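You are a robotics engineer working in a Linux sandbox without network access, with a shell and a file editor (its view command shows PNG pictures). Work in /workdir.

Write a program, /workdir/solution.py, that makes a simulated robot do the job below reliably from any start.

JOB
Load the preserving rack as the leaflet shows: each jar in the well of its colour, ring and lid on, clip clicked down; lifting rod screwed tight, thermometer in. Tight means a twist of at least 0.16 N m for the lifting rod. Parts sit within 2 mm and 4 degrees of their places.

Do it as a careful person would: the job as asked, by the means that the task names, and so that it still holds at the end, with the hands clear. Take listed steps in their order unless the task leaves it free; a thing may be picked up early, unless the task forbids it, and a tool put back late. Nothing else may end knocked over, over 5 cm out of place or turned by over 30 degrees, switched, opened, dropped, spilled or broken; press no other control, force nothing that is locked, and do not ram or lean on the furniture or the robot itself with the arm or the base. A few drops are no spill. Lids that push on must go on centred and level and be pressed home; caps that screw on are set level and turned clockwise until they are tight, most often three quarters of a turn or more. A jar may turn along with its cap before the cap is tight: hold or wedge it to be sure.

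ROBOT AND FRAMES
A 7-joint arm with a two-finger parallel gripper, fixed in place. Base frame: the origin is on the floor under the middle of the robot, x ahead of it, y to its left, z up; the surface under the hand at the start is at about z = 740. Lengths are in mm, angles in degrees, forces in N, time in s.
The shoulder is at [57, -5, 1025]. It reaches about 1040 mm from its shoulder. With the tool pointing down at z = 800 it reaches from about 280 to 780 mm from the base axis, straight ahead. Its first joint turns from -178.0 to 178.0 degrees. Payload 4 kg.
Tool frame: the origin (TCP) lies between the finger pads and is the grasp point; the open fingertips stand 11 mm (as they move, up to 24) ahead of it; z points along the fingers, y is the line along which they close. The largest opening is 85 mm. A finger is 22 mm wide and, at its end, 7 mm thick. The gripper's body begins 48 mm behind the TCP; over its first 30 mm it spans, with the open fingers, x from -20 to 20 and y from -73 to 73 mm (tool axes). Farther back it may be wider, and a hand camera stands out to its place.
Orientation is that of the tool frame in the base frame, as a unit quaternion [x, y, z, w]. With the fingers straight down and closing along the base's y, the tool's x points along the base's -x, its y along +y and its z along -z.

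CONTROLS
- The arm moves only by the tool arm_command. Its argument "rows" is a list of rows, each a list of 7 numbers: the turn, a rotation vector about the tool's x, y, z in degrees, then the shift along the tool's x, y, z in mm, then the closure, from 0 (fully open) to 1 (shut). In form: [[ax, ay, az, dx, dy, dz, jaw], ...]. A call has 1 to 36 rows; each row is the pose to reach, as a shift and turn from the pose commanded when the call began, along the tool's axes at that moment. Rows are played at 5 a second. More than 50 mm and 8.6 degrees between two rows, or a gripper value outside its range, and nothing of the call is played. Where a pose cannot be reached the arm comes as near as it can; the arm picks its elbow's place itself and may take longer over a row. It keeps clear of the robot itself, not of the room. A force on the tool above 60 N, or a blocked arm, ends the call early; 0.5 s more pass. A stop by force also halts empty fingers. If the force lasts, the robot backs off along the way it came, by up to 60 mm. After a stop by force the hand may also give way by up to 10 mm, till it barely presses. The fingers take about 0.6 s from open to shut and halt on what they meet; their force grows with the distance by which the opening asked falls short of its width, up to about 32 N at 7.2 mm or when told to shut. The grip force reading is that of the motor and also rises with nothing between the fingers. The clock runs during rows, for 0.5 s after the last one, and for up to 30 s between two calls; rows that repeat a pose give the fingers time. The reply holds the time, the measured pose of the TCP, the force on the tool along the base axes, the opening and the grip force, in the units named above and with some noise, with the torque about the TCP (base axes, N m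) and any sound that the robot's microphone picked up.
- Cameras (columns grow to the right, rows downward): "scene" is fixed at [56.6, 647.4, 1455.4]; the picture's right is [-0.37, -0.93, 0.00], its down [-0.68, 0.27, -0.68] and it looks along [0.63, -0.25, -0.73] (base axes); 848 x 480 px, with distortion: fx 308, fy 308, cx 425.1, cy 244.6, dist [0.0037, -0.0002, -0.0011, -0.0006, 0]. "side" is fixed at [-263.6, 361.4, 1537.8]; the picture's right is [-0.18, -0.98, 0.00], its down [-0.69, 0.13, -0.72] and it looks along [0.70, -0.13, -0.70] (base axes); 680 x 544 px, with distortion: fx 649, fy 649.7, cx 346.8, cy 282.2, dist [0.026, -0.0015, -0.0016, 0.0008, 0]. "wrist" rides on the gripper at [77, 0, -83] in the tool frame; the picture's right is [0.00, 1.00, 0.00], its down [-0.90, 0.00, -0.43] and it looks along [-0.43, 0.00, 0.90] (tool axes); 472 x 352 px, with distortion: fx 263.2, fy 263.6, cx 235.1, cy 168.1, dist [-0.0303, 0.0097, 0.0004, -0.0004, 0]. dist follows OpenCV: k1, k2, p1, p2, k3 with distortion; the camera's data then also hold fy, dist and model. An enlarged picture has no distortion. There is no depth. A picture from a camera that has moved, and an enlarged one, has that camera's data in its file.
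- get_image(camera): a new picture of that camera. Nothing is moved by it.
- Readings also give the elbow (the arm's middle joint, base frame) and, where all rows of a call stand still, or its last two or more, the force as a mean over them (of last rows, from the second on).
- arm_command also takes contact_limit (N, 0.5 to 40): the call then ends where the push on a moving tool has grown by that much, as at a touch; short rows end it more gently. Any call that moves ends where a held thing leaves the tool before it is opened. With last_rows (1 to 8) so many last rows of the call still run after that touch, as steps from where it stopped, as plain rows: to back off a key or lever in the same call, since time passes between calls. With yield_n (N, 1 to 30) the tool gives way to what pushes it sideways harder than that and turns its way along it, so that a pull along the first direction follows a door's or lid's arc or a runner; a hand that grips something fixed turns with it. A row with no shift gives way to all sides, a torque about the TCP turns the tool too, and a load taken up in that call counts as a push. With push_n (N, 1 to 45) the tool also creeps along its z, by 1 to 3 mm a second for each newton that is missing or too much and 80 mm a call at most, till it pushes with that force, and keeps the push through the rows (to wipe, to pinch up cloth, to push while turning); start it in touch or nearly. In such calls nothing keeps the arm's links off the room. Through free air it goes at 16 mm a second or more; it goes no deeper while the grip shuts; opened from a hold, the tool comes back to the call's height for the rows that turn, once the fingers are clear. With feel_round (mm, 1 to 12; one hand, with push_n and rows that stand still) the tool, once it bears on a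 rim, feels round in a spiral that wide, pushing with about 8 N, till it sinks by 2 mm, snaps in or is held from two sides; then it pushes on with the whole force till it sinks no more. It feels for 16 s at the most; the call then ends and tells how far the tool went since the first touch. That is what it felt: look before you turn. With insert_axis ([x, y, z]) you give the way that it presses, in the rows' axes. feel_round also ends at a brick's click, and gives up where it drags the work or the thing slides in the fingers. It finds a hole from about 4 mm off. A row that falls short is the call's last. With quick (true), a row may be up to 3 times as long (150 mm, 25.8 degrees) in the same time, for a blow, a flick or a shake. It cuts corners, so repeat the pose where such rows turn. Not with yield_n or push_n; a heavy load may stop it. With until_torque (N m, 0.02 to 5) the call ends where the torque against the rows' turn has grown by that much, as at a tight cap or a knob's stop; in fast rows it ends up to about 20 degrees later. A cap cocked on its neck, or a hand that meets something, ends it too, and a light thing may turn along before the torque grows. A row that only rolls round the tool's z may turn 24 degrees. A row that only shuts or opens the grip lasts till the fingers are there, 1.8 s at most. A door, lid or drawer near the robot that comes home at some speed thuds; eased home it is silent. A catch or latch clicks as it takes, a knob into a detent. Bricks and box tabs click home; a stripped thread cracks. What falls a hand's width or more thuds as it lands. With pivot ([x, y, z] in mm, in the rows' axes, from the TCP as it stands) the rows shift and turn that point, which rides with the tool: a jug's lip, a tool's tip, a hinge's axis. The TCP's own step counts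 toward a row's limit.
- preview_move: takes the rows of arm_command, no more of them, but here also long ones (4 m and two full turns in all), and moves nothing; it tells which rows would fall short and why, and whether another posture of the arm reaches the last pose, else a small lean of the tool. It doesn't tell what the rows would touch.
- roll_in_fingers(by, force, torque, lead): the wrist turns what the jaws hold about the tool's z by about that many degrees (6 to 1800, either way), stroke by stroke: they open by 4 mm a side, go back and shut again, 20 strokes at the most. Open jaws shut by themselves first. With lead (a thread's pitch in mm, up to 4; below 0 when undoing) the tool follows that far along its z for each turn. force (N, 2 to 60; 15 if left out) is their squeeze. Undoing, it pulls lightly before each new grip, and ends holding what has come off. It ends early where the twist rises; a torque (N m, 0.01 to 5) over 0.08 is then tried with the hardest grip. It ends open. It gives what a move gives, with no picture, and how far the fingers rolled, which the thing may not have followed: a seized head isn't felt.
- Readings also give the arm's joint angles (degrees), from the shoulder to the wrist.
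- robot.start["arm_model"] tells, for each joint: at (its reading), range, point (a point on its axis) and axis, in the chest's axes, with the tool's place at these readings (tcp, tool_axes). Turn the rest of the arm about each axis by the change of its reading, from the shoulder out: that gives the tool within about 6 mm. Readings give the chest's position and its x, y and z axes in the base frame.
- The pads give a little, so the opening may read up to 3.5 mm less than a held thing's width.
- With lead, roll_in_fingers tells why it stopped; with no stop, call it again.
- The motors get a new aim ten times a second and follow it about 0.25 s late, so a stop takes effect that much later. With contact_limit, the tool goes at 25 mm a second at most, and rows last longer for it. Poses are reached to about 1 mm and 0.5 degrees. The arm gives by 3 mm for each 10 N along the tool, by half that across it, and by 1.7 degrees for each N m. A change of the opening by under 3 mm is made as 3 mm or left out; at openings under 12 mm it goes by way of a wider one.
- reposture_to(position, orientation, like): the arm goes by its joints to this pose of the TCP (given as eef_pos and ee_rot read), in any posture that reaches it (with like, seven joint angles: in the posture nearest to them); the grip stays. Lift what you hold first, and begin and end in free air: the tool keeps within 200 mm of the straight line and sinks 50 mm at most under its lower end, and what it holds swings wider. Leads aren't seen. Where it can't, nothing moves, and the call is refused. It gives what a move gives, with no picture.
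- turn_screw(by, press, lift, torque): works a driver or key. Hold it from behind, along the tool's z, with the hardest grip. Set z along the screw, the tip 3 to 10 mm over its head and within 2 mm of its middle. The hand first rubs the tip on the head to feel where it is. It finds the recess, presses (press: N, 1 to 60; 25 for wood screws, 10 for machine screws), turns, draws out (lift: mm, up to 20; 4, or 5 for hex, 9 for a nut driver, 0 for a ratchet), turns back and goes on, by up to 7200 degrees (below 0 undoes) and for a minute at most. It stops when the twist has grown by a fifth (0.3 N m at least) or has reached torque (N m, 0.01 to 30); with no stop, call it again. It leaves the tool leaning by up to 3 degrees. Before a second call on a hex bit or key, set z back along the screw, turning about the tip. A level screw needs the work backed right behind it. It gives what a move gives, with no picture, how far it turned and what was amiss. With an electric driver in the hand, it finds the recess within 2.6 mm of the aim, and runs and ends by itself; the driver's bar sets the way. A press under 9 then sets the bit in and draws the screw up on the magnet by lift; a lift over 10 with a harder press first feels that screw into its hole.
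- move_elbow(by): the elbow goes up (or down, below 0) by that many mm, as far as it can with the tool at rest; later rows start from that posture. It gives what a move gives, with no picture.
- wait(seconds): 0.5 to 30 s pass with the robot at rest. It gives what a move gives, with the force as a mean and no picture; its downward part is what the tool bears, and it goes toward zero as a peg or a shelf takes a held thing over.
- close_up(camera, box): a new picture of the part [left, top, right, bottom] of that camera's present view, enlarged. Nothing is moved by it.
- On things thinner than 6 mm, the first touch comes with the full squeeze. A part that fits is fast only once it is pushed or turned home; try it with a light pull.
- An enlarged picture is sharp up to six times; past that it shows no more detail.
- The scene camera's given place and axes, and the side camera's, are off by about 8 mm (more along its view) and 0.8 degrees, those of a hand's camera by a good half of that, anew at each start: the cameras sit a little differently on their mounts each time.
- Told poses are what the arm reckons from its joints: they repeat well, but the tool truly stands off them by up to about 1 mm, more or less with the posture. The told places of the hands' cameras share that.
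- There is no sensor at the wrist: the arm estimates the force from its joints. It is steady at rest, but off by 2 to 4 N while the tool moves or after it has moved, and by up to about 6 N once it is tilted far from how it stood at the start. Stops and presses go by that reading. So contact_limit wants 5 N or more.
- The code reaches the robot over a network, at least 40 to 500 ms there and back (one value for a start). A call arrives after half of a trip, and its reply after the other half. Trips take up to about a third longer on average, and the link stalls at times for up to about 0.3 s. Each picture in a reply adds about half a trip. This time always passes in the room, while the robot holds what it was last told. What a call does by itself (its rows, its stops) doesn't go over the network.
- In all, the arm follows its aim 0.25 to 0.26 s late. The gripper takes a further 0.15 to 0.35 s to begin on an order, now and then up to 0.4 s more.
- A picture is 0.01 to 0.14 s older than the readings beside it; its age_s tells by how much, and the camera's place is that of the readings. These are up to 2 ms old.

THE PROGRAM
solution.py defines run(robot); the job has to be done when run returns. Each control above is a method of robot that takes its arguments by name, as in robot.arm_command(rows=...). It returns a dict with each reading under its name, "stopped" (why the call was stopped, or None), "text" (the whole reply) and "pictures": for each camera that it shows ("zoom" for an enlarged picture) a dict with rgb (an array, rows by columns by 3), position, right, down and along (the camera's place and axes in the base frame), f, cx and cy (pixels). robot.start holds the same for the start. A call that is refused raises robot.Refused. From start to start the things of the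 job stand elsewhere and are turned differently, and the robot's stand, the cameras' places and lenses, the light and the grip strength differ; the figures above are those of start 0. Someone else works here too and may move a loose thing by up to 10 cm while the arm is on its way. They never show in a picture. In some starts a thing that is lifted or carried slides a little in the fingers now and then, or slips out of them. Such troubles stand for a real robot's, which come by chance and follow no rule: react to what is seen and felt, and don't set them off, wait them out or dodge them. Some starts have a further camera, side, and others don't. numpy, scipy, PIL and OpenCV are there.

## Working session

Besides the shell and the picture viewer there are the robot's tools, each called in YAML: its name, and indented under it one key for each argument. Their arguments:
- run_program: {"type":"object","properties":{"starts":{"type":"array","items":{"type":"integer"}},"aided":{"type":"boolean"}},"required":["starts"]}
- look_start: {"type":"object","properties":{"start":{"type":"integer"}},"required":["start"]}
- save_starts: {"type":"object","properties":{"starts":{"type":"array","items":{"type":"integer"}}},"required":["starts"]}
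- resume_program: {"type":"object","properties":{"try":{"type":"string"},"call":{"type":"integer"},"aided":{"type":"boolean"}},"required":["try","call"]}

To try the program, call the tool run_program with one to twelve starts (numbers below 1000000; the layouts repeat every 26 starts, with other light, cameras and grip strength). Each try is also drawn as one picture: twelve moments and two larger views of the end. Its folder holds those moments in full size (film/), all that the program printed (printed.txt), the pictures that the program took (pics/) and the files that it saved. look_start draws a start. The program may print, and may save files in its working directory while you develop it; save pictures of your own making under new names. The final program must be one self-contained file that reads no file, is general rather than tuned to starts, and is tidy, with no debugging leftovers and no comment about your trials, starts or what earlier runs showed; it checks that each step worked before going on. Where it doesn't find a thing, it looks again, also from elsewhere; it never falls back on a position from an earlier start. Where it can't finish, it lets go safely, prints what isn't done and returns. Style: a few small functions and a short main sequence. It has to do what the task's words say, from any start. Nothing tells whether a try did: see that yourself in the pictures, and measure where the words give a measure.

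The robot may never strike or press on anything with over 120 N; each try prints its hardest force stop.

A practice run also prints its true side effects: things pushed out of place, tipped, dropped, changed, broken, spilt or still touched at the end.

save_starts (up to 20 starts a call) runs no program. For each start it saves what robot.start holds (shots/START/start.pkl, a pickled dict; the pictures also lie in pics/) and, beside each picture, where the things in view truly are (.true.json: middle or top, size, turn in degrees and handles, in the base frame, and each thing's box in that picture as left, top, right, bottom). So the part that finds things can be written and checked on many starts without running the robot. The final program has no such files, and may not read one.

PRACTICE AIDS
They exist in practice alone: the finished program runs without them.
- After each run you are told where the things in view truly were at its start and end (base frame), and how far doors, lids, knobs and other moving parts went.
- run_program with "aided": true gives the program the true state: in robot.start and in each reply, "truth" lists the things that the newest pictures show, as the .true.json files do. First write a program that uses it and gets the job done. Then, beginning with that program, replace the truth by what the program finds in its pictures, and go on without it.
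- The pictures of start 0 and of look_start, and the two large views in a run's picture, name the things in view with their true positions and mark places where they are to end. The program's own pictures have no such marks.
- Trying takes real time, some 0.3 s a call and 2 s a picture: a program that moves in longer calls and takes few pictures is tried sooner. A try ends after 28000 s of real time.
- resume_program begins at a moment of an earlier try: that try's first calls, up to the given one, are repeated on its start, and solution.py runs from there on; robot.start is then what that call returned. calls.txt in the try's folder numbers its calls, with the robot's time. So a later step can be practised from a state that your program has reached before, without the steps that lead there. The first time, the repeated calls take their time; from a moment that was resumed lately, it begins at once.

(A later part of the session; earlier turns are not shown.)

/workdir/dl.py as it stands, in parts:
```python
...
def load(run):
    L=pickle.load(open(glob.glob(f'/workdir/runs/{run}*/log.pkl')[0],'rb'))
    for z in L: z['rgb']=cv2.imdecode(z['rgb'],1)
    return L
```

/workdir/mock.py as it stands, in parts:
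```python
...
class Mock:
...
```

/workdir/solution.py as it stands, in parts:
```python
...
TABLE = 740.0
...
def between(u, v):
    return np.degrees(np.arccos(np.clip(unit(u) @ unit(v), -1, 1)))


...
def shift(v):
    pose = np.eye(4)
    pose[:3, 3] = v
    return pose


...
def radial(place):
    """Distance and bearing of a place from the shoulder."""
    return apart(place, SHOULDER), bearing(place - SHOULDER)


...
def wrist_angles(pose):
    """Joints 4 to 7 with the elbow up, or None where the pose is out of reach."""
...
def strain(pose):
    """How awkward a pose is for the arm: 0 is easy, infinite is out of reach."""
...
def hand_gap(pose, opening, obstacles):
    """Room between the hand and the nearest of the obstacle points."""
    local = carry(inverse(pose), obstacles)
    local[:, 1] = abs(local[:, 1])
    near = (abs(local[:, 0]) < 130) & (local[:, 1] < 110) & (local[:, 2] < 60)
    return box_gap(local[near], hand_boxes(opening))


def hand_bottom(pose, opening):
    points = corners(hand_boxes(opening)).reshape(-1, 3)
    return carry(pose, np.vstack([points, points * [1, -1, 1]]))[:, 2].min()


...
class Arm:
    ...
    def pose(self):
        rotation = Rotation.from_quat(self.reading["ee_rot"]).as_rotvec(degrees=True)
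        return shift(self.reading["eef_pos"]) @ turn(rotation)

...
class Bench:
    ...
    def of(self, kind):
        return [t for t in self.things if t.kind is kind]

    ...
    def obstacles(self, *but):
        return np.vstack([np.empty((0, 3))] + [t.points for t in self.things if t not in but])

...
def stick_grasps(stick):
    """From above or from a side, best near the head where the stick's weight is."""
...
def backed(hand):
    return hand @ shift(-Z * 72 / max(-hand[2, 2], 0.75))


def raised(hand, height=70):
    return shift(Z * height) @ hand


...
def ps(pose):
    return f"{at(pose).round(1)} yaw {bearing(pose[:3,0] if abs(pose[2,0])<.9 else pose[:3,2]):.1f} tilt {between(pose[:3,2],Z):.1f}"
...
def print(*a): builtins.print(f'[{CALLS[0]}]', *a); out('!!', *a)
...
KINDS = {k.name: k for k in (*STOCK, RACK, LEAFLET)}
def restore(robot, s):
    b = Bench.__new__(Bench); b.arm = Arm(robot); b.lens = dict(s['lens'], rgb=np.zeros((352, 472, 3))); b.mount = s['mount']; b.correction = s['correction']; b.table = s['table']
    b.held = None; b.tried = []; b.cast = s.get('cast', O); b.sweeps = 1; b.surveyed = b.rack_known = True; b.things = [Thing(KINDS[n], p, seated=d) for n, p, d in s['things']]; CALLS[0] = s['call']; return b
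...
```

```bash
cd /workdir && cat src/e_bench.py src/f_hand.py
```

```text
# ---------------------------------------------------------------- the workplace

STOCK = {**dict.fromkeys([BOARD, STAND, *JARS.values(), ROD, THERMOMETER], 1), RING: 4, LID: 4, CLIP: 4}
SIGHT = 14.5                            # the camera's clearest line of sight, from the tool's z


class Bench:
    """The arm, its camera, and what is known of the things on the table."""

    def __init__(self, robot):
        self.arm = Arm(robot)
        self.lens = robot.start["pictures"]["wrist"]
        self.mount = inverse(self.arm.pose) @ camera_pose(self.lens)
        self.correction, self.cast = np.eye(4), O
        self.table, self.things = None, []
        self.held = None                # the thing in the fingers, and the grasp
        self.tried = []                 # the poses in which the hand came for things in this step
        self.sweeps = 0
        self.surveyed = self.rack_known = False

    def of(self, kind):
        return [t for t in self.things if t.kind is kind]

    def loose(self, kind):
        return [t for t in self.of(kind) if not t.seated]

    @property
    def rack(self):
        return self.of(RACK)[0].pose

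    def on_rack(self, things):
        return [t for t in things if t.kind in STOCK and apart(t.place, at(self.rack)) < 100]

    def on_table(self, place):
        """Whether a loose thing could be there."""
        x, y, _ = carry(inverse(self.of(LEAFLET)[0].pose), place)
        return (depth_in(self.table, place) > 0 and apart(place, at(self.rack)) > 100
                and not (x > 0 and abs(y) < 205))

    def obstacles(self, *but):
        return np.vstack([np.empty((0, 3))] + [t.points for t in self.things if t not in but])

    def picture(self, points, margin=10):
        """An enlarged wrist picture that takes in the points."""
        local = carry(inverse(self.arm.pose @ self.mount @ self.correction), points)
        pixels = local[:, :2] / local[:, 2:].clip(30) * self.lens["f"] + [self.lens["cx"], self.lens["cy"]]
        size = np.array(self.lens["rgb"].shape[1::-1])
        margin = margin * self.lens["f"] / local[:, 2].clip(30).mean()
        low = (pixels.min(0) - margin).clip(0, size - 60)
        high = (pixels.max(0) + margin).clip(low + 60, size)
        reply = self.arm.robot.close_up(camera="wrist", box=[int(v) for v in (*low, *high)])
        view = View(reply["pictures"]["zoom"], self.arm.pose, self.arm.width, self.correction)
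        view.colours -= self.cast
        return view

    def look(self, place, radius, distance=410, side=0.0, slant=None, offset=O):
        """Moves the camera over a place and takes a picture; none where it can't get there."""
        reach, angle = radial(place + offset)
        slant = np.clip((reach - 620) / 14, 0, 35) if slant is None else slant
        pose = tool(O, angle + side, slant + SIGHT)
        sight = heading(angle + side) * np.sin(np.radians(slant)) - Z * np.cos(np.radians(slant))
        goal = shift(place + offset - distance * sight - at(pose @ self.mount)) @ pose
        path = self.arm.plan(goal, self.obstacles())
        if path is None or self.arm.follow(path):
            return []
        return [self.picture(circle(place, radius, Z)[:, :3], 0)]


def find_table(bench):
    angles = sorted(range(-60, 101, 40), reverse=bool(radial(at(bench.arm.pose))[1] > 20))
    views = [v for a in angles for v in bench.look(polar(660, a, TABLE), 600, 455, slant=20)]
    if not views:
        raise Trouble("the table was not seen")
    bench.cast = colour_cast(views)
    for view in views:
        view.colours -= bench.cast
    bench.table = table_outline(views)


def sweep(bench):
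    """Close views that cover the table within the arm's reach, from other places each time."""
    views, stagger = [], bench.sweeps * 0.38 % 1
    bench.sweeps += 1
    for i, reach in enumerate(np.array([330, 510, 690, 860]) + 60 * stagger):
        step = np.degrees(200 / reach)
        for angle in np.arange(step * stagger - 90, 120, step)[::(-1) ** i]:
            if depth_in(bench.table, polar(reach, angle, TABLE)) > -45:
                views += bench.look(polar(reach, angle, TABLE), 175)
    bench.table = table_outline(views, bench.table)
    return views


def find_fixture(bench, kind, views, depth):
    """The one thing of a kind that stands at least `depth` from the table's edge."""
    found = bench.of(kind) + locate(kind, views, lambda p: depth_in(bench.table, p) > depth, 1)
    if not found:
        raise Trouble(f"the {kind.name} was not found")
    return max(found, key=lambda thing: thing.match)


def find_rack(bench, views):
    """Finds the rack and the leaflet, and sets the camera true by the rack."""
    rack, leaflet = find_fixture(bench, RACK, views, 80), find_fixture(bench, LEAFLET, views, 100)
    load = [thing for thing in bench.things if thing.seated]
    bench.things = [t for t in bench.things if t.kind is not LEAFLET] + [leaflet]
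    middle, across = rack.place + Z * 10, heading(radial(rack.place)[1] + 90)
    close = [v for s in (-150, 150) for v in bench.look(middle, 110, 330, offset=across * s)]
    for distance, side, slant in ((300, 90, 10), (230, 120, -SIGHT), (230, 0, -SIGHT), (230, -120, -SIGHT),
                                  (300, -90, 10)):
        close += bench.look(middle, 110, distance, side, slant)
    for view, thing in itertools.product(close, load):
        view.hide(carry(rack.pose @ inverse(bench.rack), thing.points))
    correction, rack = calibrate(rack, close)
    if rack.match < 0.4:
        raise Trouble("the rack was not seen clearly")
    for thing in load:
        thing.pose = rack.pose @ inverse(bench.rack) @ thing.pose
    for view in views:
        view.pose = view.told @ correction
    leaflet.pose = fit(LEAFLET, leaflet.pose, views, 10).pose
    bench.things = [t for t in bench.things if t.kind is not RACK] + [rack]
    bench.correction, bench.rack_known = correction, True


def check_rack(bench):
    """Sees by its holes whether the rack still stands where it did."""
    view = bench.picture(bench.of(RACK)[0].points, 0)
    for thing in bench.on_rack(bench.things):
        view.hide(thing.points)
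    view.hide(carry(bench.arm.pose, bench.arm.load.points))
    plain = edge_offsets(view, rack_marks, bench.rack, 1.5)[3]
    if len(plain) > 40 and plain.mean() < 0.2:
        bench.of(RACK)[0].match, bench.rack_known = 0.3, False
        raise Trouble("the rack has moved")


def add_things(bench, kind, views, astray):
    """Adds what the views show of a kind's missing things; tells whether all are known then."""
    def is_new(place):
        return bench.on_table(place) and all(apart(place, t.place) > 25 for t in bench.of(kind))

    missing = STOCK[kind] - len(bench.of(kind))
    if missing:
        found = locate(kind, views, is_new, missing, astray)
        bench.things += [thing for thing in found if thing.match > kind.sure][:missing]
    return len(bench.of(kind)) == STOCK[kind]


def survey(bench):
    """Finds the table and the rack where they are not known, and all that is not yet on the rack."""
    bench.arm.straighten()
    if bench.table is None:
        find_table(bench)
    views = sweep(bench)
    if not bench.rack_known:
        find_rack(bench, views)
    bench.things = bench.of(RACK) + bench.of(LEAFLET) + bench.on_rack(bench.things)
    for again in range(3):
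        views = sweep(bench) if again else views
        for view in views:
            view.hide(bench.of(LEAFLET)[0].points)
        if all([add_things(bench, kind, views, again or kind in (ROD, THERMOMETER)) for kind in STOCK]):
            break
    bench.surveyed = True


# ---------------------------------------------------------------- choosing grasps and places

@dataclass
class Grasp:
    pose: np.ndarray                    # the hand, in the thing's frame
    opening: float
    width: float                        # what the fingers read when they hold it
    cost: float = 0.0
    gentle: bool = False


def pinch(place, facing, tilt, width):
    """The hand with the low end of its pads, shut to `width`, at a place."""
    x = -11 * np.clip(tilt / 40, -1, 1)
    lift = (11 - abs(x)) * abs(np.sin(np.radians(tilt)))
    return tool(place + Z * lift, facing, tilt) @ shift([-x, 0, -fingertip(width)])


def is_upright(thing):
    return between(thing.pose[:3, 2], Z) < 25


def grasp_of(thing, hand, opening, width, cost=0.0, gentle=False):
    return Grasp(inverse(thing.pose) @ hand, opening, width, cost, gentle)


def jar_grasps(jar):
    return [grasp_of(jar, tool(carry(jar.pose, Z * 52), facing, tilt), opening, 53.5, tilt / 8 + cost)
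            for facing in ROUND for tilt in (0, 8, 16, 26) for opening, cost in ((74, 0), (63, 1))]


def lid_grasps(lid):
    return [grasp_of(lid, pinch(lid.place + Z * 2.5, facing, tilt, 54), opening, 53.5, tilt / 12 + cost)
            for facing in ROUND for tilt in (0, 10, 20, 30, 42) for opening, cost in ((70, 0), (62, 1))]


def tab_grasps(ring):
    """The fingers reach down past both sides of the tab, or else pinch it with their very tips."""
    return [Grasp(shift([x, 0, -depth]) @ turn([lean, tilt, 0]) @ pinch(O, 180, 0, 12), 19, 11,
                  cost + (abs(lean) + abs(tilt)) / 2, depth == 0)
            for x, depth, cost in ((39, 7, 0), (41, 7, 2), (39, 0, 9))
            for lean in (0, -3, 3) for tilt in (0, -3, 3)]


def push_grasps(ring, way):
    """The open fingers stand behind the ring, outside of its rails."""
    behind = flat(ring.place, bearing(way)) @ shift([-33, 0, -4])
    return [grasp_of(ring, behind @ turn([lean, tilt, 0]) @ pinch(O, 180, 0, 39), 39, 39,
                     (abs(lean) + abs(tilt)) / 4) for lean in (0, -3, 3, -6, 6) for tilt in (0, -6, 6)]


def rake_grasps(thing, way):
    """The shut fingertips stand just over the table behind a part of the thing."""
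    grasps, foot = [], flat(thing.place * [1, 1, 0] + Z * (TABLE + 6), bearing(way))
    for behind, aside, side, tilt in itertools.product(
            range(5, 50, 8), (0, -9, 9), (0, -12, 12), (0, 20, 35, 45, 52, 58)):
        hand = pinch(carry(foot, [-behind, aside, 0]), radial(thing.place)[1] + side, tilt, 0)
        if hand_gap(hand, 0, thing.points) > 2:
            grasps.append(grasp_of(thing, hand, 0, 0, behind / 15 + abs(aside) / 6 + tilt / 30))
    return grasps


def leg_grasps(clip, tilts):
    """Across the legs. The tilt is that over a clip on its side, from its hump toward its feet."""
    grasps = []
    for twin, back, tilt, (opening, cost) in itertools.product(CLIP.twins, (0, 180), tilts, ((76, 0), (68, 1))):
        lying = Thing(CLIP, CLIP.rests[0] @ turn(Z * twin))
        feet = bearing(-lying.pose[:3, 2])
        hand = pinch(carry(lying.pose, Z * 2 * (tilt >= 0)) - Z * 6.3, feet + back, -tilt if back else tilt, 61)
        if tilt <= 0 or not back:
            grasps.append(grasp_of(lying, hand, opening, 60, cost + abs(tilt - tilts[0]) / 15))
    return grasps


def lying_clip_grasps(clip):
    """Across both legs, or between a foot and a corner; a clip on its back is turned onto its side."""
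    tilts = 0, 20, 35, 45, 52, 58
    if clip.pose[2, 2] < -0.7:
        return leg_grasps(clip, (-45, -40, -50))
    grasps = leg_grasps(clip, tilts)
    for (x, z), side, back, tilt in itertools.product(((28.2, 8), (11, 19)), (1, -1), (90, -90), tilts):
        corner, foot = carry(clip.pose, [(side * x, 0, z), (-side * 30.7, 0, -18.8)])
        width = apart(corner, foot)
        hand = pinch((corner + foot) / 2 - Z * 6.3, bearing(foot - corner) + back, tilt, width)
        grasps.append(grasp_of(clip, hand, width + 14, width + 1, 3 + tilt / 15))
    return grasps


def turning_clip_grasps(clip):
    return leg_grasps(clip, (45, 40, 50))


def hump_grasps(clip):
    along = bearing(clip.pose[:3, 0])
    return [grasp_of(clip, pinch(carry(clip.pose, Z * 11), along + back, tilt, 16), 32, 16, abs(tilt) / 8)
            for back in (0, 180) for tilt in (0, 10, 20, 30) if is_upright(clip)]


def stick_grasps(stick):
    """From above or from a side, best near the head where the stick's weight is."""
    along, grasps = stick.pose[:3, 2], []
    head, shaft = (31, 8) if stick.kind is ROD else (42, 6)
    holds = [(down, shaft, 6, 12, cost) for down, cost in ((30, 0), (48, 1.5), (70, 3))]
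    holds += [(0, head, 6, 12, 1), (27, shaft, 4, 8, 2)]
    for (down, width, depth, room, cost), roll, tilt, back in itertools.product(
            holds, range(-42, 43, 7), range(0, 55, 9), (0, 180)):
        place = stick.place - along * down
        hand = tool(place, bearing(along) + back, tilt) @ shift([8 * tilt / 45, 0, depth - fingertip(width)])
        grasps.append(grasp_of(stick, about(place, turn(along * roll)) @ hand, width + room, width,
                               cost + abs(roll) / 20 + tilt / 25))
    return grasps


def head_grasps(stick):
    """Over the head toward the tip, so that the same hand can hold the stick upright."""
    width, depth = (31, 8) if stick.kind is ROD else (42, 12)
    return [grasp_of(stick, tool(stick.place, bearing(-stick.pose[:3, 2]), tilt) @ shift(Z * (depth - fingertip(width))),
                     width + 16, width, abs(tilt - 45) / 10) for tilt in (45, 38, 52)]


def backed(hand):
    return hand @ shift(-Z * 72 / max(-hand[2, 2], 0.75))


def raised(hand, height=70):
    return shift(Z * height) @ hand


def awkwardness(hand, opening, obstacles):
    """The cost of having the hand at a thing, and of the ways there and back; infinite if it won't do."""
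    if hand[2, 2] > -0.45 or wrist_angles(hand) is None:
        return np.inf
    poses = hand, backed(hand), raised(hand)
    cost = sum(map(strain, poses)) / 2
    if cost == np.inf or hand_bottom(hand, opening) < TABLE - 0.5:
        return np.inf
    near = obstacles[apart(obstacles, at(hand)) < 330]
    gap = min(hand_gap(pose, opening, near) for pose in (*poses, hand @ shift(-Z * 25)))
    return cost + max(0, 10 - gap) / 3 if gap > 1.5 else np.inf


def ranked_grasps(bench, thing, grasps):
    """The grasps that will do, with their costs, the best first; one that was tried before costs more."""
    obstacles, costs = bench.obstacles(thing), []
    for grasp in grasps:
        hand = thing.pose @ grasp.pose
        repeats = sum(np.allclose(hand, pose, rtol=0, atol=[0.1, 0.1, 0.1, 8]) for pose in bench.tried)
        costs.append(grasp.cost + 2 * repeats + awkwardness(hand, grasp.opening, obstacles))
    return [(c, g) for c, g in sorted(zip(costs, grasps), key=lambda pair: pair[0]) if c < np.inf]


def ranked_targets(bench, thing, grasp, targets, roll):
    """The targets, and their twins, at which the grasp can deliver the thing; the best first."""
    obstacles, found = bench.obstacles(thing), []
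    for i, target in enumerate(targets):
        for pose in (target @ turn(Z * a) for a in thing.kind.twins):
            cost = awkwardness(pose @ grasp.pose, grasp.opening, obstacles)
            if cost < np.inf:
                found.append((cost + i / 10 + abs(wrist_angles(pose @ grasp.pose)[3] - roll) / 150, pose))
        if found and min(cost for cost, _ in found) < 1.5 + i / 8:
            break
    return sorted(found, key=lambda pair: pair[0])


def best_grasp(bench, thing, grasps, targets):
    """The least awkward grasp that serves for both taking and placing, with its cost."""
    best = np.inf, None
    for cost, grasp in ranked_grasps(bench, thing, grasps)[:25]:
        if cost < best[0] - 0.7:
            placed = ranked_targets(bench, thing, grasp, targets, wrist_angles(thing.pose @ grasp.pose)[3])
            if placed and cost + placed[0][0] < best[0]:
                best = cost + placed[0][0], grasp
    return best


def free_spots(bench, thing):
    """Roomy places within easy reach, the best first."""
    nearest = cKDTree(bench.obstacles(thing)[:, :2])
    spots = [polar(r, a, TABLE) for r in range(380, 690, 25) for a in np.arange(-80, 110, 1500 / r)]
    room = [min(nearest.query(s[:2])[0], depth_in(bench.table, s) + 10, 110) for s in spots]
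    worth = [r - apart(s, thing.place) / 25 - abs(radial(s)[0] - 540) / 10 for r, s in zip(room, spots)]
    chosen = []
    for i in np.argsort(worth)[::-1]:
        if room[i] > 45 and len(chosen) < 12 and all(apart(spots[i], s) > 55 for s in chosen):
            chosen.append(spots[i])
    return chosen


def free_poses(bench, thing, rest, next_grasps):
    """Poses on free table in which one of the next grasps will be easy."""
    nearest, found = cKDTree(bench.obstacles(thing)[:, :2]), []
    for i, spot in enumerate(free_spots(bench, thing)):
        for angle in range(0, 360, 30 if len(thing.kind.turns) > 1 else 360):
            there = Thing(thing.kind, flat(spot, radial(spot)[1] + angle) @ rest)
            if (nearest.query(there.points[:, :2])[0].min() > 18
                    and min(depth_in(bench.table, p) for p in there.points[::7]) > 25):
                obstacles = bench.obstacles(thing)
                cost = min(g.cost + awkwardness(there.pose @ g.pose, g.opening, obstacles)
                           for g in next_grasps(there) if g.cost < 0.6)
                found.append((cost + i / 5, there.pose))
    return [pose for cost, pose in sorted(found, key=lambda pair: pair[0])[:14] if cost < 8]


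# ---------------------------------------------------------------- taking and setting down

def holds(arm, grasp):
    return grasp.width - 4.5 < arm.width < grasp.width + 3.5


def look_again(bench, thing, slack=LEVEL):
    """Updates a thing's pose from a new picture; tells how far it was off."""
    view = bench.picture(thing.points)
    for lenient, needed in ((False, 0.7 * thing.kind.sure), (not bench.on_rack([thing]), 0.6)):
        seen = fit(thing.kind, thing.pose, [view], 5, slack, lenient=lenient)
        if seen.match > needed:
            break
    else:
        bench.things.remove(thing)
        raise Trouble(f"the {thing.kind.name} is not where it should be")
    if thing.views and apart(seen.place, thing.place) < 5:
        seen = fit(thing.kind, seen.pose, [view] * 4 + thing.views, 2, lenient=lenient)
    else:
        thing.views = []
    off = np.linalg.norm(seen.points - thing.points, axis=1).max()
    thing.pose = seen.pose
    return off


def approach(bench, thing, grasp):
    """Goes over the thing, looks at it once more and lowers the open fingers; tells the hand's aim."""
    arm = bench.arm
    bench.tried.append(thing.pose @ grasp.pose)
    for _ in range(3):
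        arm.opening = grasp.opening
        hand = thing.pose @ grasp.pose
        arm.travel(backed(hand), bench.obstacles(), then=[hand, raised(hand)])
        if look_again(bench, thing) < 6:
            break
    hand = thing.pose @ grasp.pose
    if awkwardness(hand, grasp.opening, bench.obstacles(thing)) == np.inf:
        raise Misfit(f"no room for the hand at the {thing.kind.name}")
    arm.line(hand @ shift(-Z * 34))
    touched = arm.line(hand @ shift(-Z * 8), contact_limit=8)
    if touched or arm.line(hand @ shift(Z * 2 * grasp.gentle), contact_limit=6):
        if np.linalg.norm(at(arm.pose) - at(hand)) > 3.5:
            raise Trouble(f"the hand met something at the {thing.kind.name}")
    return hand


def take(bench, thing, grasp):
    arm, hand = bench.arm, approach(bench, thing, grasp)
    arm.grip(9.5 if grasp.gentle else 0)
    if not holds(arm, grasp):
        arm.grip(grasp.opening)
        raise Trouble(f"the fingers missed the {thing.kind.name}")
    sideways = Y * at(inverse(arm.pose) @ hand)[1]
    arm.load = Thing(thing.kind, inverse(arm.pose @ shift(sideways)) @ thing.pose)
    bench.held = thing, grasp
    if arm.line(raised(arm.pose), 10):
        raise Trouble(f"the {thing.kind.name} did not come up")


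def regauge(bench, reach, slack, outline=None):
    """Measures how the thing sits in the fingers now; tells whether it was seen there."""
    arm = bench.arm
    expected = Thing(arm.load.kind, arm.pose @ arm.load.pose)
    view = bench.picture(expected.points, 2 * reach)
    seen = fit(expected.kind, expected.pose, [view], reach, slack, arm.pose @ shift(Z * 15), outline)
    if seen.match > 0.45:
        arm.load.pose = inverse(arm.pose) @ seen.pose
    return seen.match > 0.45


def bring(bench, targets, height=45):
    """Carries the thing over one of the targets and tells which."""
    arm, (thing, grasp) = bench.arm, bench.held
    for _, target in ranked_targets(bench, thing, grasp, targets, arm.reading["joint angles"][6])[:6]:
        hand = target @ inverse(arm.load.pose)
        path = arm.plan(raised(hand, height), bench.obstacles(thing), then=[hand])
        if path:
            if arm.follow(path) or not arm.is_holding:
                raise Trouble(f"the {thing.kind.name} did not arrive")
            return target
    raise Trouble(f"no way to bring the {thing.kind.name} to its place")


def lower(bench, target, entry=3.0):
    """Lowers the thing till it bears on something; tells how much too high it is then."""
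    arm = bench.arm
    hand = target @ inverse(arm.load.pose)
    arm.line(raised(hand, entry + 12), 10)
    if not arm.line(raised(hand, entry + 2), contact_limit=7):
        arm.line(raised(hand, -6), contact_limit=6)
    return arm.pose[2, 3] - hand[2, 3]


def feel_in(bench, target, depth):
    """Lowers the thing `depth` into its hole; where it bears on the rim, tries a little to each side."""
    arm, (thing, grasp) = bench.arm, bench.held
    across = bearing(arm.pose[:3, 1])
    for distance, angle in [(0, 0), *itertools.product((2.2, 4.4), (90, -90, 0, 180))]:
        high = lower(bench, shift(distance * heading(across + angle)) @ target, depth)
        if high < depth / 2:
            if high > -4.5 and holds(arm, grasp):
                return
            break
        arm.nudge(Z * 6)
    raise Trouble(f"the {thing.kind.name} does not go in")


def let_go(bench, pose=None):
    """Opens the fingers and draws the hand back."""
    arm, (thing, grasp) = bench.arm, bench.held
    thing.pose, thing.views = arm.pose @ arm.load.pose if pose is None else pose, []
    arm.load = bench.held = None
    arm.grip(grasp.opening)
    arm.line(backed(arm.pose), 15)


def settled(bench, target):
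    """The target, moved level to where the held thing is."""
    return shift((at(bench.arm.pose @ bench.arm.load.pose) - at(target)) * [1, 1, 0]) @ target


def set_down(bench, targets):
    """Sets the thing down by touch, as it may have slid in the fingers."""
    target = bring(bench, targets)
    lower(bench, target, 20)
    if not bench.arm.is_holding:
        raise Trouble(f"the {bench.held[0].kind.name} slipped out")
    let_go(bench, settled(bench, target))


def is_covered(bench, thing):
    """Whether a stick lies on or over the thing."""
    for stick in bench.loose(ROD) + bench.loose(THERMOMETER):
        if stick is not thing:
            distance, nearest = cKDTree(thing.points[:, :2]).query(stick.points[:, :2])
            under = thing.points[nearest[distance < 5], 2].max(initial=0)
            if (stick.points[distance < 5, 2] > under).any():
                return True
    return False


def handiest(bench, things, grasps_of, targets_of):
    """The thing that is easiest to move, with its grasp and its targets; or None."""
    best = np.inf, None
    for thing in sorted(things, key=lambda t: radial(t.place)[0]):
        if best[0] > 3 and not is_covered(bench, thing):
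            targets = targets_of(thing)
            cost, grasp = best_grasp(bench, thing, grasps_of(thing), targets)
            if cost < best[0]:
                best = cost, (thing, grasp, targets)
    return best[1]


def move_one(bench, things, grasps_of, rest, next_grasps):
    """Sets one of the things on free table, ready for its next grasp; tells whether it could."""
    choice = handiest(bench, things, grasps_of, lambda t: free_poses(bench, t, rest, next_grasps))
    if choice:
        take(bench, *choice[:2])
        set_down(bench, choice[2])
    return bool(choice)
```

```bash
cd /workdir && cat src/g_job.py src/x_dev.py src/x_run.py src/x_t.py dev.py smoke.sh
```

```text
# ---------------------------------------------------------------- getting hold of the parts

def lay_aside(bench, things):
    kind = things[0].kind
    first, then = {CLIP: (lying_clip_grasps, turning_clip_grasps), LID: (lid_grasps, lid_grasps)}.get(
        kind, (stick_grasps, head_grasps))
    return move_one(bench, things, first, kind.rests[0], then)


def rake_in(bench, thing):
    """Draws a low thing over free table toward the robot; tells whether it could."""
    others = cKDTree(bench.obstacles(thing))
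    for way in 80 * heading(radial(thing.place)[1] + np.array([180, 150, 210, 120, 240])):
        swept = np.vstack([thing.points + way * share for share in (0.25, 0.5, 0.75, 1)])
        if others.query(swept)[0].min() > 5 and bench.on_table(thing.place + 1.5 * way):
            choice = handiest(bench, [thing], lambda t: rake_grasps(t, way), lambda t: [shift(way) @ t.pose])
            if choice:
                hand = approach(bench, thing, choice[1])
                bench.arm.line(shift(way) @ hand, 8)
                bench.arm.line(backed(bench.arm.pose))
                survey(bench)
                return True
    return False


def make_room(bench, things):
    """Moves away what lies nearest to things that can't be taken, or else rakes one of them in."""
    others = [t for kind in (ROD, THERMOMETER, LID, CLIP) for t in bench.loose(kind)
              if t not in things and (kind is LID or not is_upright(t))]
    gaps = {t: min(cKDTree(t.points).query(thing.points)[0].min() for thing in things) for t in others}
    if not (any(gaps[t] < 90 and lay_aside(bench, [t]) for t in sorted(others, key=gaps.get))
            or any(t.kind in (CLIP, LID, ROD, THERMOMETER) and rake_in(bench, t) for t in things)):
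        raise Trouble(f"no {things[0].kind.name} can be taken")


def slide_ring(bench, rings):
    """Pushes the foremost ring along its rails till its tab stands out past their ends."""
    if not bench.of(BOARD):
        return False
    arm, board = bench.arm, bench.of(BOARD)[0]

    def rail(ring):
        return board.pose[:3, 0] * np.sign(board.pose[:3, 0] @ ring.pose[:3, 0])

    def stroke(ring):
        return 1.025 * (RAIL_END - 22 - (ring.place - board.place) @ rail(ring))

    ring = min(rings, key=stroke)
    way = rail(ring)
    choice = handiest(bench, [ring], lambda r: push_grasps(r, way), lambda r: [shift(way * stroke(r)) @ r.pose])
    if choice:
        hand = approach(bench, ring, choice[1])
        arm.line(shift(way * (stroke(ring) + 4)) @ hand, 8)
        arm.nudge(-3 * way)
        arm.line(backed(arm.pose))
        ring.pose = shift(way * stroke(ring)) @ ring.pose
        views = bench.look(board.place, 130, 300)
        for thing in (board, *rings) if views else ():
            thing.pose, thing.views = fit(thing.kind, thing.pose, views).pose, views
    return bool(choice)


def stand_clip_up(bench, clips):
    """Turns a clip from its side onto its feet; lays it handier first where that is needed."""
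    lying = [clip for clip in clips if not is_upright(clip)]
    return lying and (move_one(bench, lying, turning_clip_grasps, CLIP.rests[1], hump_grasps)
                      or lay_aside(bench, lying))


def fetch(bench, kind, grasps_of, target, prepare=None):
    """Takes a thing in a grasp that can deliver it, first of all one that lies astray on the rack."""
    for _ in range(6):
        things = bench.on_rack(bench.loose(kind)) or bench.loose(kind)
        if not things:
            raise Trouble(f"no {kind.name} was found")
        choice = handiest(bench, things, grasps_of, lambda thing: [target])
        if choice:
            take(bench, *choice[:2])
            return choice[0]
        if not (prepare and prepare(bench, things)):
            make_room(bench, things)
    raise Trouble(f"no {kind.name} can be taken")


def deliver(bench, target, height=45):
    """Carries the thing over its place on the rack and tells the pose to lower it to."""
    target = bring(bench, [target], height)
    if not holds(bench.arm, bench.held[1]):
        raise Trouble(f"the {bench.held[0].kind.name} has slid in the fingers")
    check_rack(bench)
    return target


# ---------------------------------------------------------------- the steps of the job

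def confirm(bench, thing, target, slack):
    """Looks at a thing that was let go and marks it as seated if it is."""
    look_again(bench, thing, slack)
    tilt, high = between(thing.pose[:3, 2], Z), thing.place[2] - target[2, 3]
    if apart(thing.place, at(target)) > 3.5 or tilt > 5 or abs(high) > 4.5:
        raise Trouble(f"the {thing.kind.name} does not sit right")
    thing.seated = True


def in_well(bench, colour, height, angle=0.0):
    return bench.rack @ flat(WELL_CIRCLE * heading(WELLS[colour]) + Z * (7 + height), angle)


def seat_jar(bench, colour):
    jar = fetch(bench, JARS[colour], jar_grasps, in_well(bench, colour, 0))
    target = deliver(bench, in_well(bench, colour, 0))
    feel_in(bench, target, 16)
    let_go(bench, target)
    jar.seated = True


def seat_ring(bench, colour):
    arm, target = bench.arm, in_well(bench, colour, 56, 0 if colour in ("purple", "yellow") else 180)
    ring = fetch(bench, RING, tab_grasps, target, slide_ring)
    deliver(bench, target)
    if not regauge(bench, 5, (4, 0.4, 3, 0.7, 5, 0.7)):
        raise Trouble("the ring is not in the fingers")
    for height in (22, 11, 0.8):
        arm.line(raised(target @ inverse(arm.load.pose), height), 5)
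    let_go(bench)
    confirm(bench, ring, target, (3, 3, 2, 3, 3, 5))


def seat_lid(bench, colour):
    lid = fetch(bench, LID, lid_grasps, in_well(bench, colour, 58))
    target = deliver(bench, in_well(bench, colour, 58))
    if lower(bench, target, 6) > 2.5:
        raise Trouble("the lid does not go on")
    bench.arm.nudge(-Z * 4)
    bench.arm.nudge(Z * 3)
    let_go(bench, settled(bench, target))
    confirm(bench, lid, target, (3, 3, 0, 0, 0, 0))


def press_down(arm, place, snaps):
    """Presses straight down in steps till one more snap is heard, or the force grows too high."""
    free = arm.reading["force"][2]
    for _ in range(12):
        if arm.snaps == snaps and arm.reading["force"][2] - free < 34:
            arm.nudge((place - at(arm.pose)) * [0.7, 0.7, 0] - Z * 3.5)
    arm.nudge(Z * max(arm.reading["force"][2] - 3, 0) * 0.55)


def seat_clip(bench, colour):
    clip = fetch(bench, CLIP, hump_grasps, in_well(bench, colour, 63, 90), stand_clip_up)
    target = deliver(bench, in_well(bench, colour, 63, 90), 55)
    arm, snaps = bench.arm, bench.arm.snaps
    if lower(bench, target, 26) > 4:
        raise Trouble("the clip does not go over the lid")
    press_down(arm, at(target @ inverse(arm.load.pose)), snaps)
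    if arm.snaps == snaps:
        raise Trouble("the clip did not click")
    let_go(bench, target)
    clip.seated = True


def gauge_tip(bench, length, near):
    """Finds where the tip of the upright stick is, by touching bare table and looking at it there."""
    arm, stick = bench.arm, bench.held[0]
    spots = sorted(free_spots(bench, stick)[:6], key=lambda spot: apart(spot, near))
    high = lower(bench, bring(bench, [shift(spot + Z * length) for spot in spots], 25))
    arm.load.pose = arm.load.pose @ shift(-Z * high)
    arm.nudge(Z * 12)
    regauge(bench, 9, (0, 0.3, 0, 0.5, 5, 0.5), rod_tip if stick.kind is ROD else thermometer_tip)


def insert_stick(bench, kind, mouth, depth):
    """Takes a stick by its head, turns it upright and stands it `depth` deep in a hole of the rack."""
    arm, length = bench.arm, -kind.body[:, 2].min()
    target = bench.rack @ shift(mouth + Z * (length - depth))
    stick = fetch(bench, kind, head_grasps, target, lay_aside)
    gauge_tip(bench, length, at(target))
    target = deliver(bench, target, depth + 20)
    feel_in(bench, target, depth)
    arm.nudge(-Z * 3)
    arm.grip(bench.held[1].opening)
    arm.grip(0)
    if not holds(arm, bench.held[1]):
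        raise Trouble(f"the {kind.name} did not stay upright")
    let_go(bench, target)
    return stick


def screw_tight(bench, rod):
    arm, hand = bench.arm, tool(rod.place + Z * 6, radial(rod.place)[1])
    arm.opening = 50
    arm.travel(backed(hand), bench.obstacles())
    arm.line(raised(hand, 25))
    arm.line(hand, contact_limit=8)
    for _ in range(6):
        tight = "rose to the torque" in arm.call("roll_in_fingers", by=720, force=15, torque=0.25, lead=1.5)["text"]
        if tight or arm.width < 20:
            break
    if arm.width < 20:
        bench.things.remove(rod)
    arm.grip(50)
    arm.line(backed(arm.pose))
    if not tight:
        raise Trouble("the rod did not come tight")


def seat_rod(bench):
    standing = [rod for rod in bench.loose(ROD) if is_upright(rod)]
    rod = standing[0] if standing else insert_stick(bench, ROD, Z * 26, 6)
    screw_tight(bench, rod)
    rod.seated = True


def seat_thermometer(bench):
    insert_stick(bench, THERMOMETER, TUBE, 45).seated = True


def steps():
    """The steps in the leaflet's order."""
    closing, others = (seat_ring, seat_lid, seat_clip), ("green", "purple", "yellow")
    return ([(seat_jar, colour) for colour in WELLS] + [(step, "orange") for step in closing]
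            + [(step, colour) for step in closing for colour in others] + [(seat_rod,), (seat_thermometer,)])


# ---------------------------------------------------------------- the main sequence

def empty_hand(bench):
    """Draws the hand up and puts back what it still holds."""
    arm = bench.arm
    arm.nudge(Z * np.clip(TABLE + 170 - arm.pose[2, 3], 0, 70), step=10)
    if bench.held and arm.is_holding:
        set_down(bench, [bench.held[0].pose])
    elif bench.held:
        bench.things.remove(bench.held[0])
        arm.load = bench.held = None


def withdraw(bench):
    empty_hand(bench)
    bench.arm.straighten()


def recover(bench):
    """After any trouble, and at first: frees the hand and looks over the table."""
    if not bench.surveyed:
        empty_hand(bench)
        survey(bench)


def attempt(bench, step, *details):
    """Does a step, with new tries after any trouble; tells whether it got done."""
    bench.tried = []
    for _ in range(10):
        try:
            recover(bench)
            step(bench, *details)
            return True
        except (Trouble, bench.arm.robot.Refused) as trouble:
            print(f"{step.__name__}: {trouble}")
            bench.surveyed &= isinstance(trouble, Misfit)
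    return False


# ================================================================ development wrapper
import pickle, time, traceback
np.set_printoptions(suppress=True, precision=1, linewidth=200)
LOG, PICS, T0 = [], [], time.time()
CALLS = [0]
def out(*a):
    with open('log.txt', 'a') as f: f.write(' '.join(map(str, (f'[{CALLS[0]}]', *a))) + '\n')
def ps(pose):
    return f"{at(pose).round(1)} yaw {bearing(pose[:3,0] if abs(pose[2,0])<.9 else pose[:3,2]):.1f} tilt {between(pose[:3,2],Z):.1f}"
_view = View.__init__
def view_init(self, picture, hand, opening, correction):
    _view(self, picture, hand, opening, correction); self.n = len(PICS)
    z = {k: v for k, v in picture.items() if k != 'rgb'}
    z.update(rgb=cv2.imencode('.png', picture['rgb'])[1], tool=hand, width=opening, correction=correction, call=CALLS[0], name=traceback.extract_stack()[-3:][0].name, fits=[], truth=TRUTH[0]); PICS.append(z)
View.__init__ = view_init
TRUTH = [None]
class Spy:
    def __init__(s, r): s.r = r; s.start = r.start; s.Refused = r.Refused
    def __getattr__(s, n):
        def f(**k):
            CALLS[0] += 1
            r = getattr(s.r, n)(**k)
            if 'truth' in r: TRUTH[0] = r['truth']
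            ex = ' | '.join(l for l in r['text'].split('\n') if not l.startswith(('time_s','eef_pos','ee_rot','force:','moment','width','gripper_force','joint','elbow','chest','truth','mean force','stopped','stops so','no fault')))
            if n == 'preview_move':
                if 'fall short' in ex: out('   preview', ex[ex.find('('):][:150])
            elif n != 'close_up' and (r.get('stopped') or ex or n != 'arm_command' or VERBOSE):
                st = (r.get('stopped') or '').replace('the force on the tool changed by as much as was asked', 'TOUCH').split('; the commanded')[0]
                out('  ', n[:4], r.get('eef_pos'), 'F', r.get('force'), 'w', r.get('width'), st, ex[:200], r.get('joint angles') if n != 'arm_command' else '')
            return r
        return f
VERBOSE = False
def true_near(kind, p):
    name = kind.name.split()[-1]
    c = [t for t in TRUTH[0] or [] if t['name'].endswith(name)]
    if not c: return ''
    t = min(c, key=lambda t: apart(np.array(t['centre']), p))
    return f"TRUE {t['centre']} yaw {t['yaw']} tilt {t['tilt']} z {t['foot_top_z']}" if apart(np.array(t['centre']), p) < 80 else ''
def report(bench):
    out('cast', bench.cast.round(2).tolist(), 'correction', at(bench.correction), turn_of(bench.correction).round(2).tolist())
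    for t in bench.things: out(' ', t.kind.name, ps(t.pose), f'm {t.match:.2f} v{len(t.views)}', true_near(t.kind, t.place)[:26])
def dump(bench):
    pickle.dump(PICS, open('log.pkl', 'wb'))
    pickle.dump(state(bench), open('state.pkl', 'wb'))
def state(bench):
    return dict(cast=bench.cast, correction=bench.correction, table=bench.table, mount=bench.mount, lens={k: bench.lens[k] for k in ('f', 'cx', 'cy')}, things=[(t.kind.name, t.pose, t.seated) for t in bench.things], call=CALLS[0])

_fit = fit
def fit(kind, pose, views, *a, **k):
    t = _fit(kind, pose, views, *a, **k)
    who = traceback.extract_stack()[-2].name
    if who not in ('locate', 'find_rack') and views:
        d = inverse(a[2] if len(a) > 2 else level_frame(pose))
        e = d @ t.pose @ inverse(pose) @ inverse(d)
        PICS[views[0].n]['fits'].append((kind.name, pose, t.pose, t.match))
        out(f'  {who} #{views[0].n} {kind.name} m {t.match:.2f} d', at(e), turn_of(e), ps(t.pose), true_near(kind, t.place) if len(views) == 1 else '')
    return t
_take = take
def take(bench, thing, grasp):
    _take(bench, thing, grasp); out('  width', bench.arm.width)
_lower = lower
def lower(bench, target, *a):
    h = _lower(bench, target, *a); hand = target @ inverse(bench.arm.load.pose)
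    out('  lower', to_polar(hand, 0).round(), 'err', at(bench.arm.pose) - at(hand), turn_of(inverse(hand) @ bench.arm.pose)); return h
STATES = {}
import builtins
def print(*a): builtins.print(f'[{CALLS[0]}]', *a); out('!!', *a)
_add = add_things
def add_things(bench, kind, views, *a):
    n = len(bench.things); ok = _add(bench, kind, views, *a)
    if (len(STATES) and len(bench.things) > n and kind not in (BOARD, STAND)) or not ok: out('  found', kind.name, ok, ' '.join(f'{t.place[0]:.0f},{t.place[1]:.0f}:{t.match:.2f}' for t in bench.things[n:]))
    return ok
_offsets = edge_offsets
def edge_offsets(view, outline, pose, reach, *a):
    r = _offsets(view, outline, pose, reach, *a)
    if outline is rack_marks and reach == 1.5: out(f'  rackcheck #{view.n} n {len(r[3])} plain {r[3].mean() if len(r[3]) else 0:.2f}')
    return r
_approach = approach
def approach(bench, thing, grasp):
    h = thing.pose @ grasp.pose
    out('approach', thing.kind.name, 'polar', to_polar(h, 0).round(), 'open', grasp.opening, 'cost', round(grasp.cost, 1), f't {time.time()-T0:.0f}')
    return _approach(bench, thing, grasp)
KINDS = {k.name: k for k in (*STOCK, RACK, LEAFLET)}
def restore(robot, s):
    b = Bench.__new__(Bench); b.arm = Arm(robot); b.lens = dict(s['lens'], rgb=np.zeros((352, 472, 3))); b.mount = s['mount']; b.correction = s['correction']; b.table = s['table']
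    b.held = None; b.tried = []; b.cast = s.get('cast', O); b.sweeps = 1; b.surveyed = b.rack_known = True; b.things = [Thing(KINDS[n], p, seated=d) for n, p, d in s['things']]; CALLS[0] = s['call']; return b
def run(robot):
    bench = restore(Spy(robot), RESUME) if RESUME else Bench(Spy(robot))
    try:
        if not RESUME:
            if not attempt(bench, report): raise Trouble('no survey')
        for i, (step, *a) in list(enumerate(steps()))[FIRST:LAST]:
            STATES[i] = state(bench); out('STEP', i, step.__name__, *a)
            if not attempt(bench, step, *a): raise Trouble('gave up')
        STATES[i + 1] = state(bench)
        if LAST > 17: withdraw(bench)
    except Trouble as e: print('TROUBLE', e)
    except Exception as e: print('CRASH', repr(e)[:150]); out(traceback.format_exc())
    finally:
        dump(bench); pickle.dump(STATES, open('states.pkl', 'wb')); out('real', time.time() - T0)
def run(robot):
    global VERBOSE
    bench = restore(Spy(robot), RESUME); arm = bench.arm
    try:
        target = bench.rack @ shift(Z * (26 + 125))
        stick = fetch(bench, ROD, head_grasps, target, lay_aside)
        gauge_tip(bench, 125, at(target))
        target = deliver(bench, target, 20)
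        across = bearing(arm.pose[:3, 1])
        for d, a in ((7, 0), (7, 180), (3, 0), (3, 180), (3, 90), (3, -90), (2, 0), (2, 180), (2, 90), (2, -90), (1, 0), (0, 0)):
            h = lower(bench, shift(d * heading(across + a) - Z * 3) @ target, 3) - 3; out('OFFSET', d, a, 'above boss', round(h, 1)); arm.nudge(Z * 8)
        bench.picture(stick.points)
    except Exception: out(traceback.format_exc())
    dump(bench)
"dev.py [RUN STEP] [LAST]: builds solution.py for a whole try or for a resume"
import sys,os,pickle,glob,base64,zlib
a=sys.argv[1:]; last=int(a.pop()) if len(a)%2 else 99
os.system('./mk.sh src/x_dev.py src/x_run.py')
with open('solution.py','a') as f:
    if a:
        d=glob.glob(f'runs/{a[0]}*')[0]; s=pickle.load(open(d+'/states.pkl','rb'))[int(a[1])]
        f.write(f"import base64\nRESUME=pickle.loads(base64.b64decode({base64.b64encode(pickle.dumps(s))}))\nFIRST,LAST={a[1]},{last}\n"); print('resume',os.path.basename(d),'call',s['call'])
    else: f.write(f'RESUME=None\nFIRST,LAST=0,{last}\n')
#!/bin/bash
mkdir -p /workdir/tmp/sm; cd /workdir/tmp/sm; rm -f log.txt; PYTHONPATH=/workdir:$PYTHONPATH python - <<'P'
import solution as S,mock,pickle
S.RESUME=pickle.load(open('/workdir/tmp/s12.pkl','rb')); S.FIRST,S.LAST=0,1
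class M(mock.Mock):
    def close_up(s,**k): raise KeyError('smoke ok')
S.run(M(12,S))
P
```

```bash
cd /workdir && cat t4.py top.py | head -120; python top.py 031_start17:16
```

```text
"dry run of the planning with a mock robot"
import sys,pickle,time,os,glob,mock,numpy as np, solution as S
_l=S.lower
def LOWER(*a): _l(*a); return 0
_r=S.rake_in
def RAKE(b,t): b.raked=t.kind; return _r(b,t)
S.rake_in=RAKE
def dry(s,n=12,verbose=True,first=0):
    m=mock.Mock(n,S); b=S.restore(m,s); b.arm.straighten()
    S.look_again=lambda *a:0; S.Arm.is_holding=True; S.lower=LOWER; S.fit=lambda k,p,*a:S.Thing(k,p); S.regauge=lambda *a:True; S.check_rack=lambda b:0; S.survey=lambda b:(print("RAKE"),[setattr(t,"pose",S.shift(-80*S.heading(S.radial(t.place)[1]))@t.pose) for t in [max(b.things[2:],key=lambda t:S.radial(t.place)[0]*(t.kind is b.raked))]]); S.holds=lambda *a:True; b.picture=lambda *a:None; S.confirm=lambda b,t,*a:setattr(t,'seated',True)
    S.press_down=lambda arm,*a:setattr(arm,'snaps',arm.snaps+1)
    m.roll_in_fingers=lambda **k:{'text':'rose to the torque'}
    S.out=lambda *a:print(*a) if verbose and a[0] in('approach','STEP','  lower') else 0
    for i,(step,*a) in list(enumerate(S.steps()))[first:]:
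        b.tried=[]; S.out('STEP',i,step.__name__,*a)
        try: step(b,*a)
        except S.Trouble as e: print(n,'FAILS at',i,step.__name__,e); return
    print(n,'ok',m.n)
if __name__=='__main__':
    v='-v' in sys.argv
    for r in [a for a in sys.argv[1:] if a[0]!='-']:
        r,_,k=r.partition(':'); k=int(k or 0)
        d=glob.glob(f'/workdir/runs/{r}*')[0]; dry(pickle.load(open(d+'/states.pkl','rb'))[k],int(d.split('start')[1])%26,v,k)
"top.py RUN:STEP ... : plan view of what the program knows"
import sys,glob,pickle,mock,solution as S; from solution import *; from vz import mont
ims=[]
for a in sys.argv[1:]:
    r,_,k=a.partition(':'); d=f'runs/{r}'; s=pickle.load(open(d+'/states.pkl','rb'))[int(k)] if k else pickle.load(open(d+'/state.pkl','rb'))
    im=np.full((620,760,3),255,np.uint8); px=lambda p:np.int32(np.c_[380-np.atleast_2d(p)[:,1]*.5,610-np.atleast_2d(p)[:,0]*.5])
    cv2.polylines(im,[px(s['table'][:,0])],True,(255,0,0))
    for R in (720,950): cv2.circle(im,tuple(px(SHOULDER)[0]),R//2,(200,200,200))
    for n,p,_ in s['things']:
        t=Thing(KINDS[n],p)
        for q,z in zip(px(t.points),t.points[:,2]): cv2.circle(im,tuple(q),0,(0,0,255) if n in('lifting rod','thermometer') else (int(min(200,z-740)),120,0),-1)
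    cv2.putText(im,a,(5,15),0,.6,(0,0,0)); ims.append(im)
mont(ims,'tmp/m.png',2,1)
```

View /workdir/tmp/m.png

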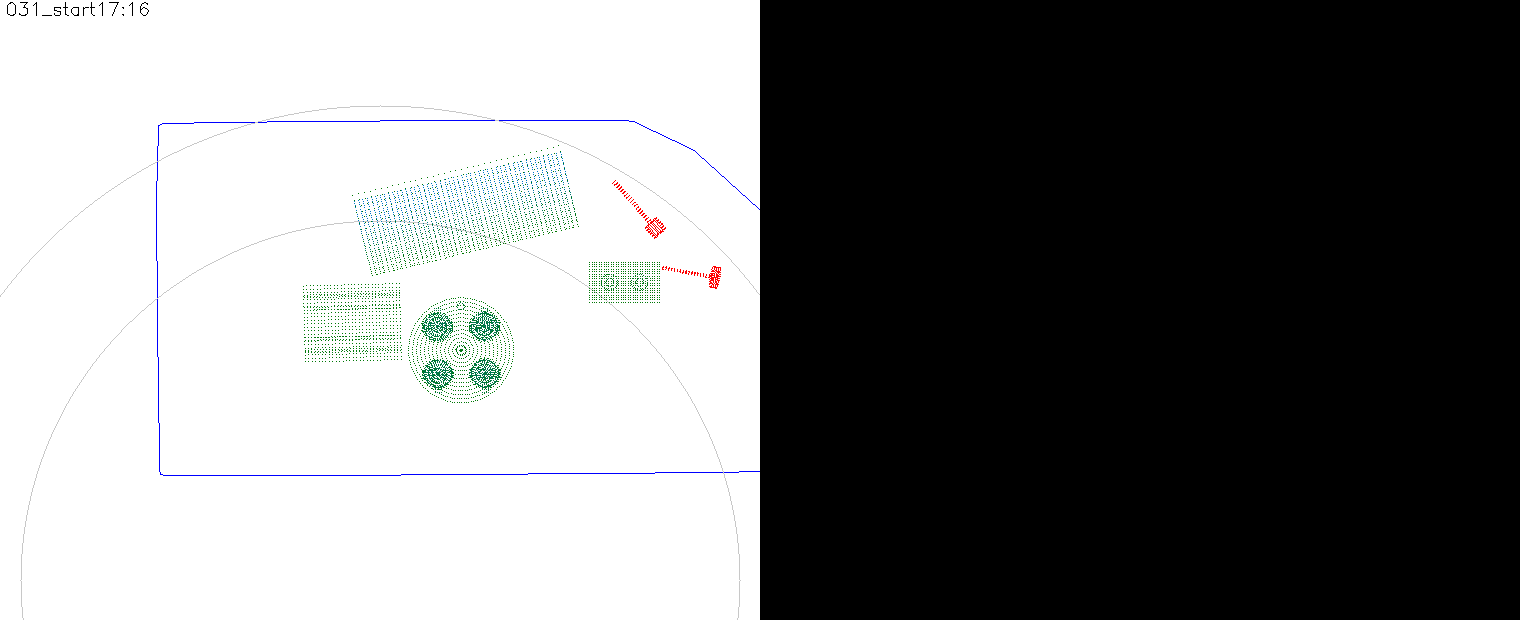

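```bash
cd /workdir && python dev.py && cat > t16.py <<'E'
import sys,pickle,mock,collections,numpy as np, solution as S
from solution import *
r,k=sys.argv[1].split(':'); kind=KINDS[sys.argv[2]]
s=pickle.load(open(f'runs/{r}/states.pkl','rb'))[int(k)]
b=restore(mock.Mock(int(r.split('start')[1])%26,S),s)
t=b.of(kind)[0]; print(ps(t.pose), radial(t.place))
obs=b.obstacles(t); C=collections.Counter(); near=[]
for g in stick_grasps(t):
    h=t.pose@g.pose; key=(g.width,g.opening)
    if h[2,2]>-.45: C[key,'flat']+=1; continue
    if wrist_angles(h) is None: C[key,'reach']+=1; continue
    poses=h,backed(h),raised(h)
    if sum(map(strain,poses))==np.inf: C[key,'reach2',tuple(strain(p)==np.inf for p in poses)]+=1; continue
    hb=hand_bottom(h,g.opening)-TABLE
    gap=min(hand_gap(p,g.opening,obs) for p in (*poses,h@shift(-Z*25)))
    near.append((key,round(hb,1),round(gap,1),round(between(h[:3,2],-Z)),round(g.cost,1),round(sum(map(strain,poses))/2,1)))
    C[key,'bottom' if hb<-.5 else 'gap' if gap<1.5 else 'ok']+=1
for k,v in sorted(C.items(),key=str): print(k,v)
for n in sorted(near,key=lambda n:-min(n[1]+2,n[2]))[:20]: print(n)
E
python t16.py 031_start17:16 "lifting rod"
```

```text
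[572] [ 763.5 -551.2  754.2] yaw -138.4 tilt 84.2 (np.float64(893.7571658320921), np.float64(-38.078771359944334))
[572] ((31, 43), 'bottom') 14
[572] ((31, 43), 'flat') 2
[572] ((31, 43), 'reach') 166
[572] ((8, 16), 'bottom') 13
[572] ((8, 16), 'flat') 2
[572] ((8, 16), 'reach') 166
[572] ((8, 16), 'reach2', (np.False_, np.False_, True)) 1
[572] ((8, 20), 'bottom') 38
[572] ((8, 20), 'flat') 6
[572] ((8, 20), 'reach') 501
[572] ((8, 20), 'reach2', (np.False_, np.False_, True)) 1
[572] ((8, 16), np.float64(-0.8), np.float64(18.3), 35, 3.8, np.float64(0.5))
[572] ((8, 16), np.float64(-0.8), np.float64(18.3), 35, 3.8, np.float64(0.4))
[572] ((8, 16), np.float64(-1.6), np.float64(15.4), 36, 4.1, np.float64(0.3))
[572] ((8, 16), np.float64(-2.1), np.float64(9.3), 42, 4.1, np.float64(0.8))
[572] ((8, 16), np.float64(-2.1), np.float64(9.3), 42, 4.1, np.float64(0.5))
[572] ((8, 16), np.float64(-2.3), np.float64(12.0), 38, 4.5, np.float64(0.4))
[572] ((8, 16), np.float64(-2.5), np.float64(6.2), 42, 4.8, np.float64(1.0))
[572] ((8, 16), np.float64(-2.6), np.float64(7.3), 42, 4.5, np.float64(0.9))
[572] ((8, 16), np.float64(-3.1), np.float64(12.7), 43, 4.5, np.float64(1.2))
[572] ((8, 16), np.float64(-3.3), np.float64(5.7), 44, 4.8, np.float64(1.0))
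[572] ((8, 16), np.float64(-3.7), np.float64(16.8), 45, 4.8, np.float64(1.9))
[572] ((8, 16), np.float64(-3.7), np.float64(1.9), 47, 5.2, np.float64(1.5))
[572] ((8, 20), np.float64(-3.8), np.float64(16.6), 35, 1.8, np.float64(0.6))
[572] ((8, 20), np.float64(-3.8), np.float64(16.6), 35, 1.8, np.float64(0.5))
[572] ((8, 20), np.float64(-4.6), np.float64(13.5), 36, 2.1, np.float64(0.3))
[572] ((8, 20), np.float64(-5.1), np.float64(11.5), 42, 2.1, np.float64(0.8))
[572] ((8, 20), np.float64(-5.1), np.float64(11.5), 42, 2.1, np.float64(0.5))
[572] ((8, 20), np.float64(-5.3), np.float64(10.7), 38, 2.5, np.float64(0.4))
[572] ((8, 20), np.float64(-5.3), np.float64(8.0), 42, 2.8, np.float64(1.0))
[572] ((8, 20), np.float64(-5.6), np.float64(23.6), 35, 3.2, np.float64(1.0))
```

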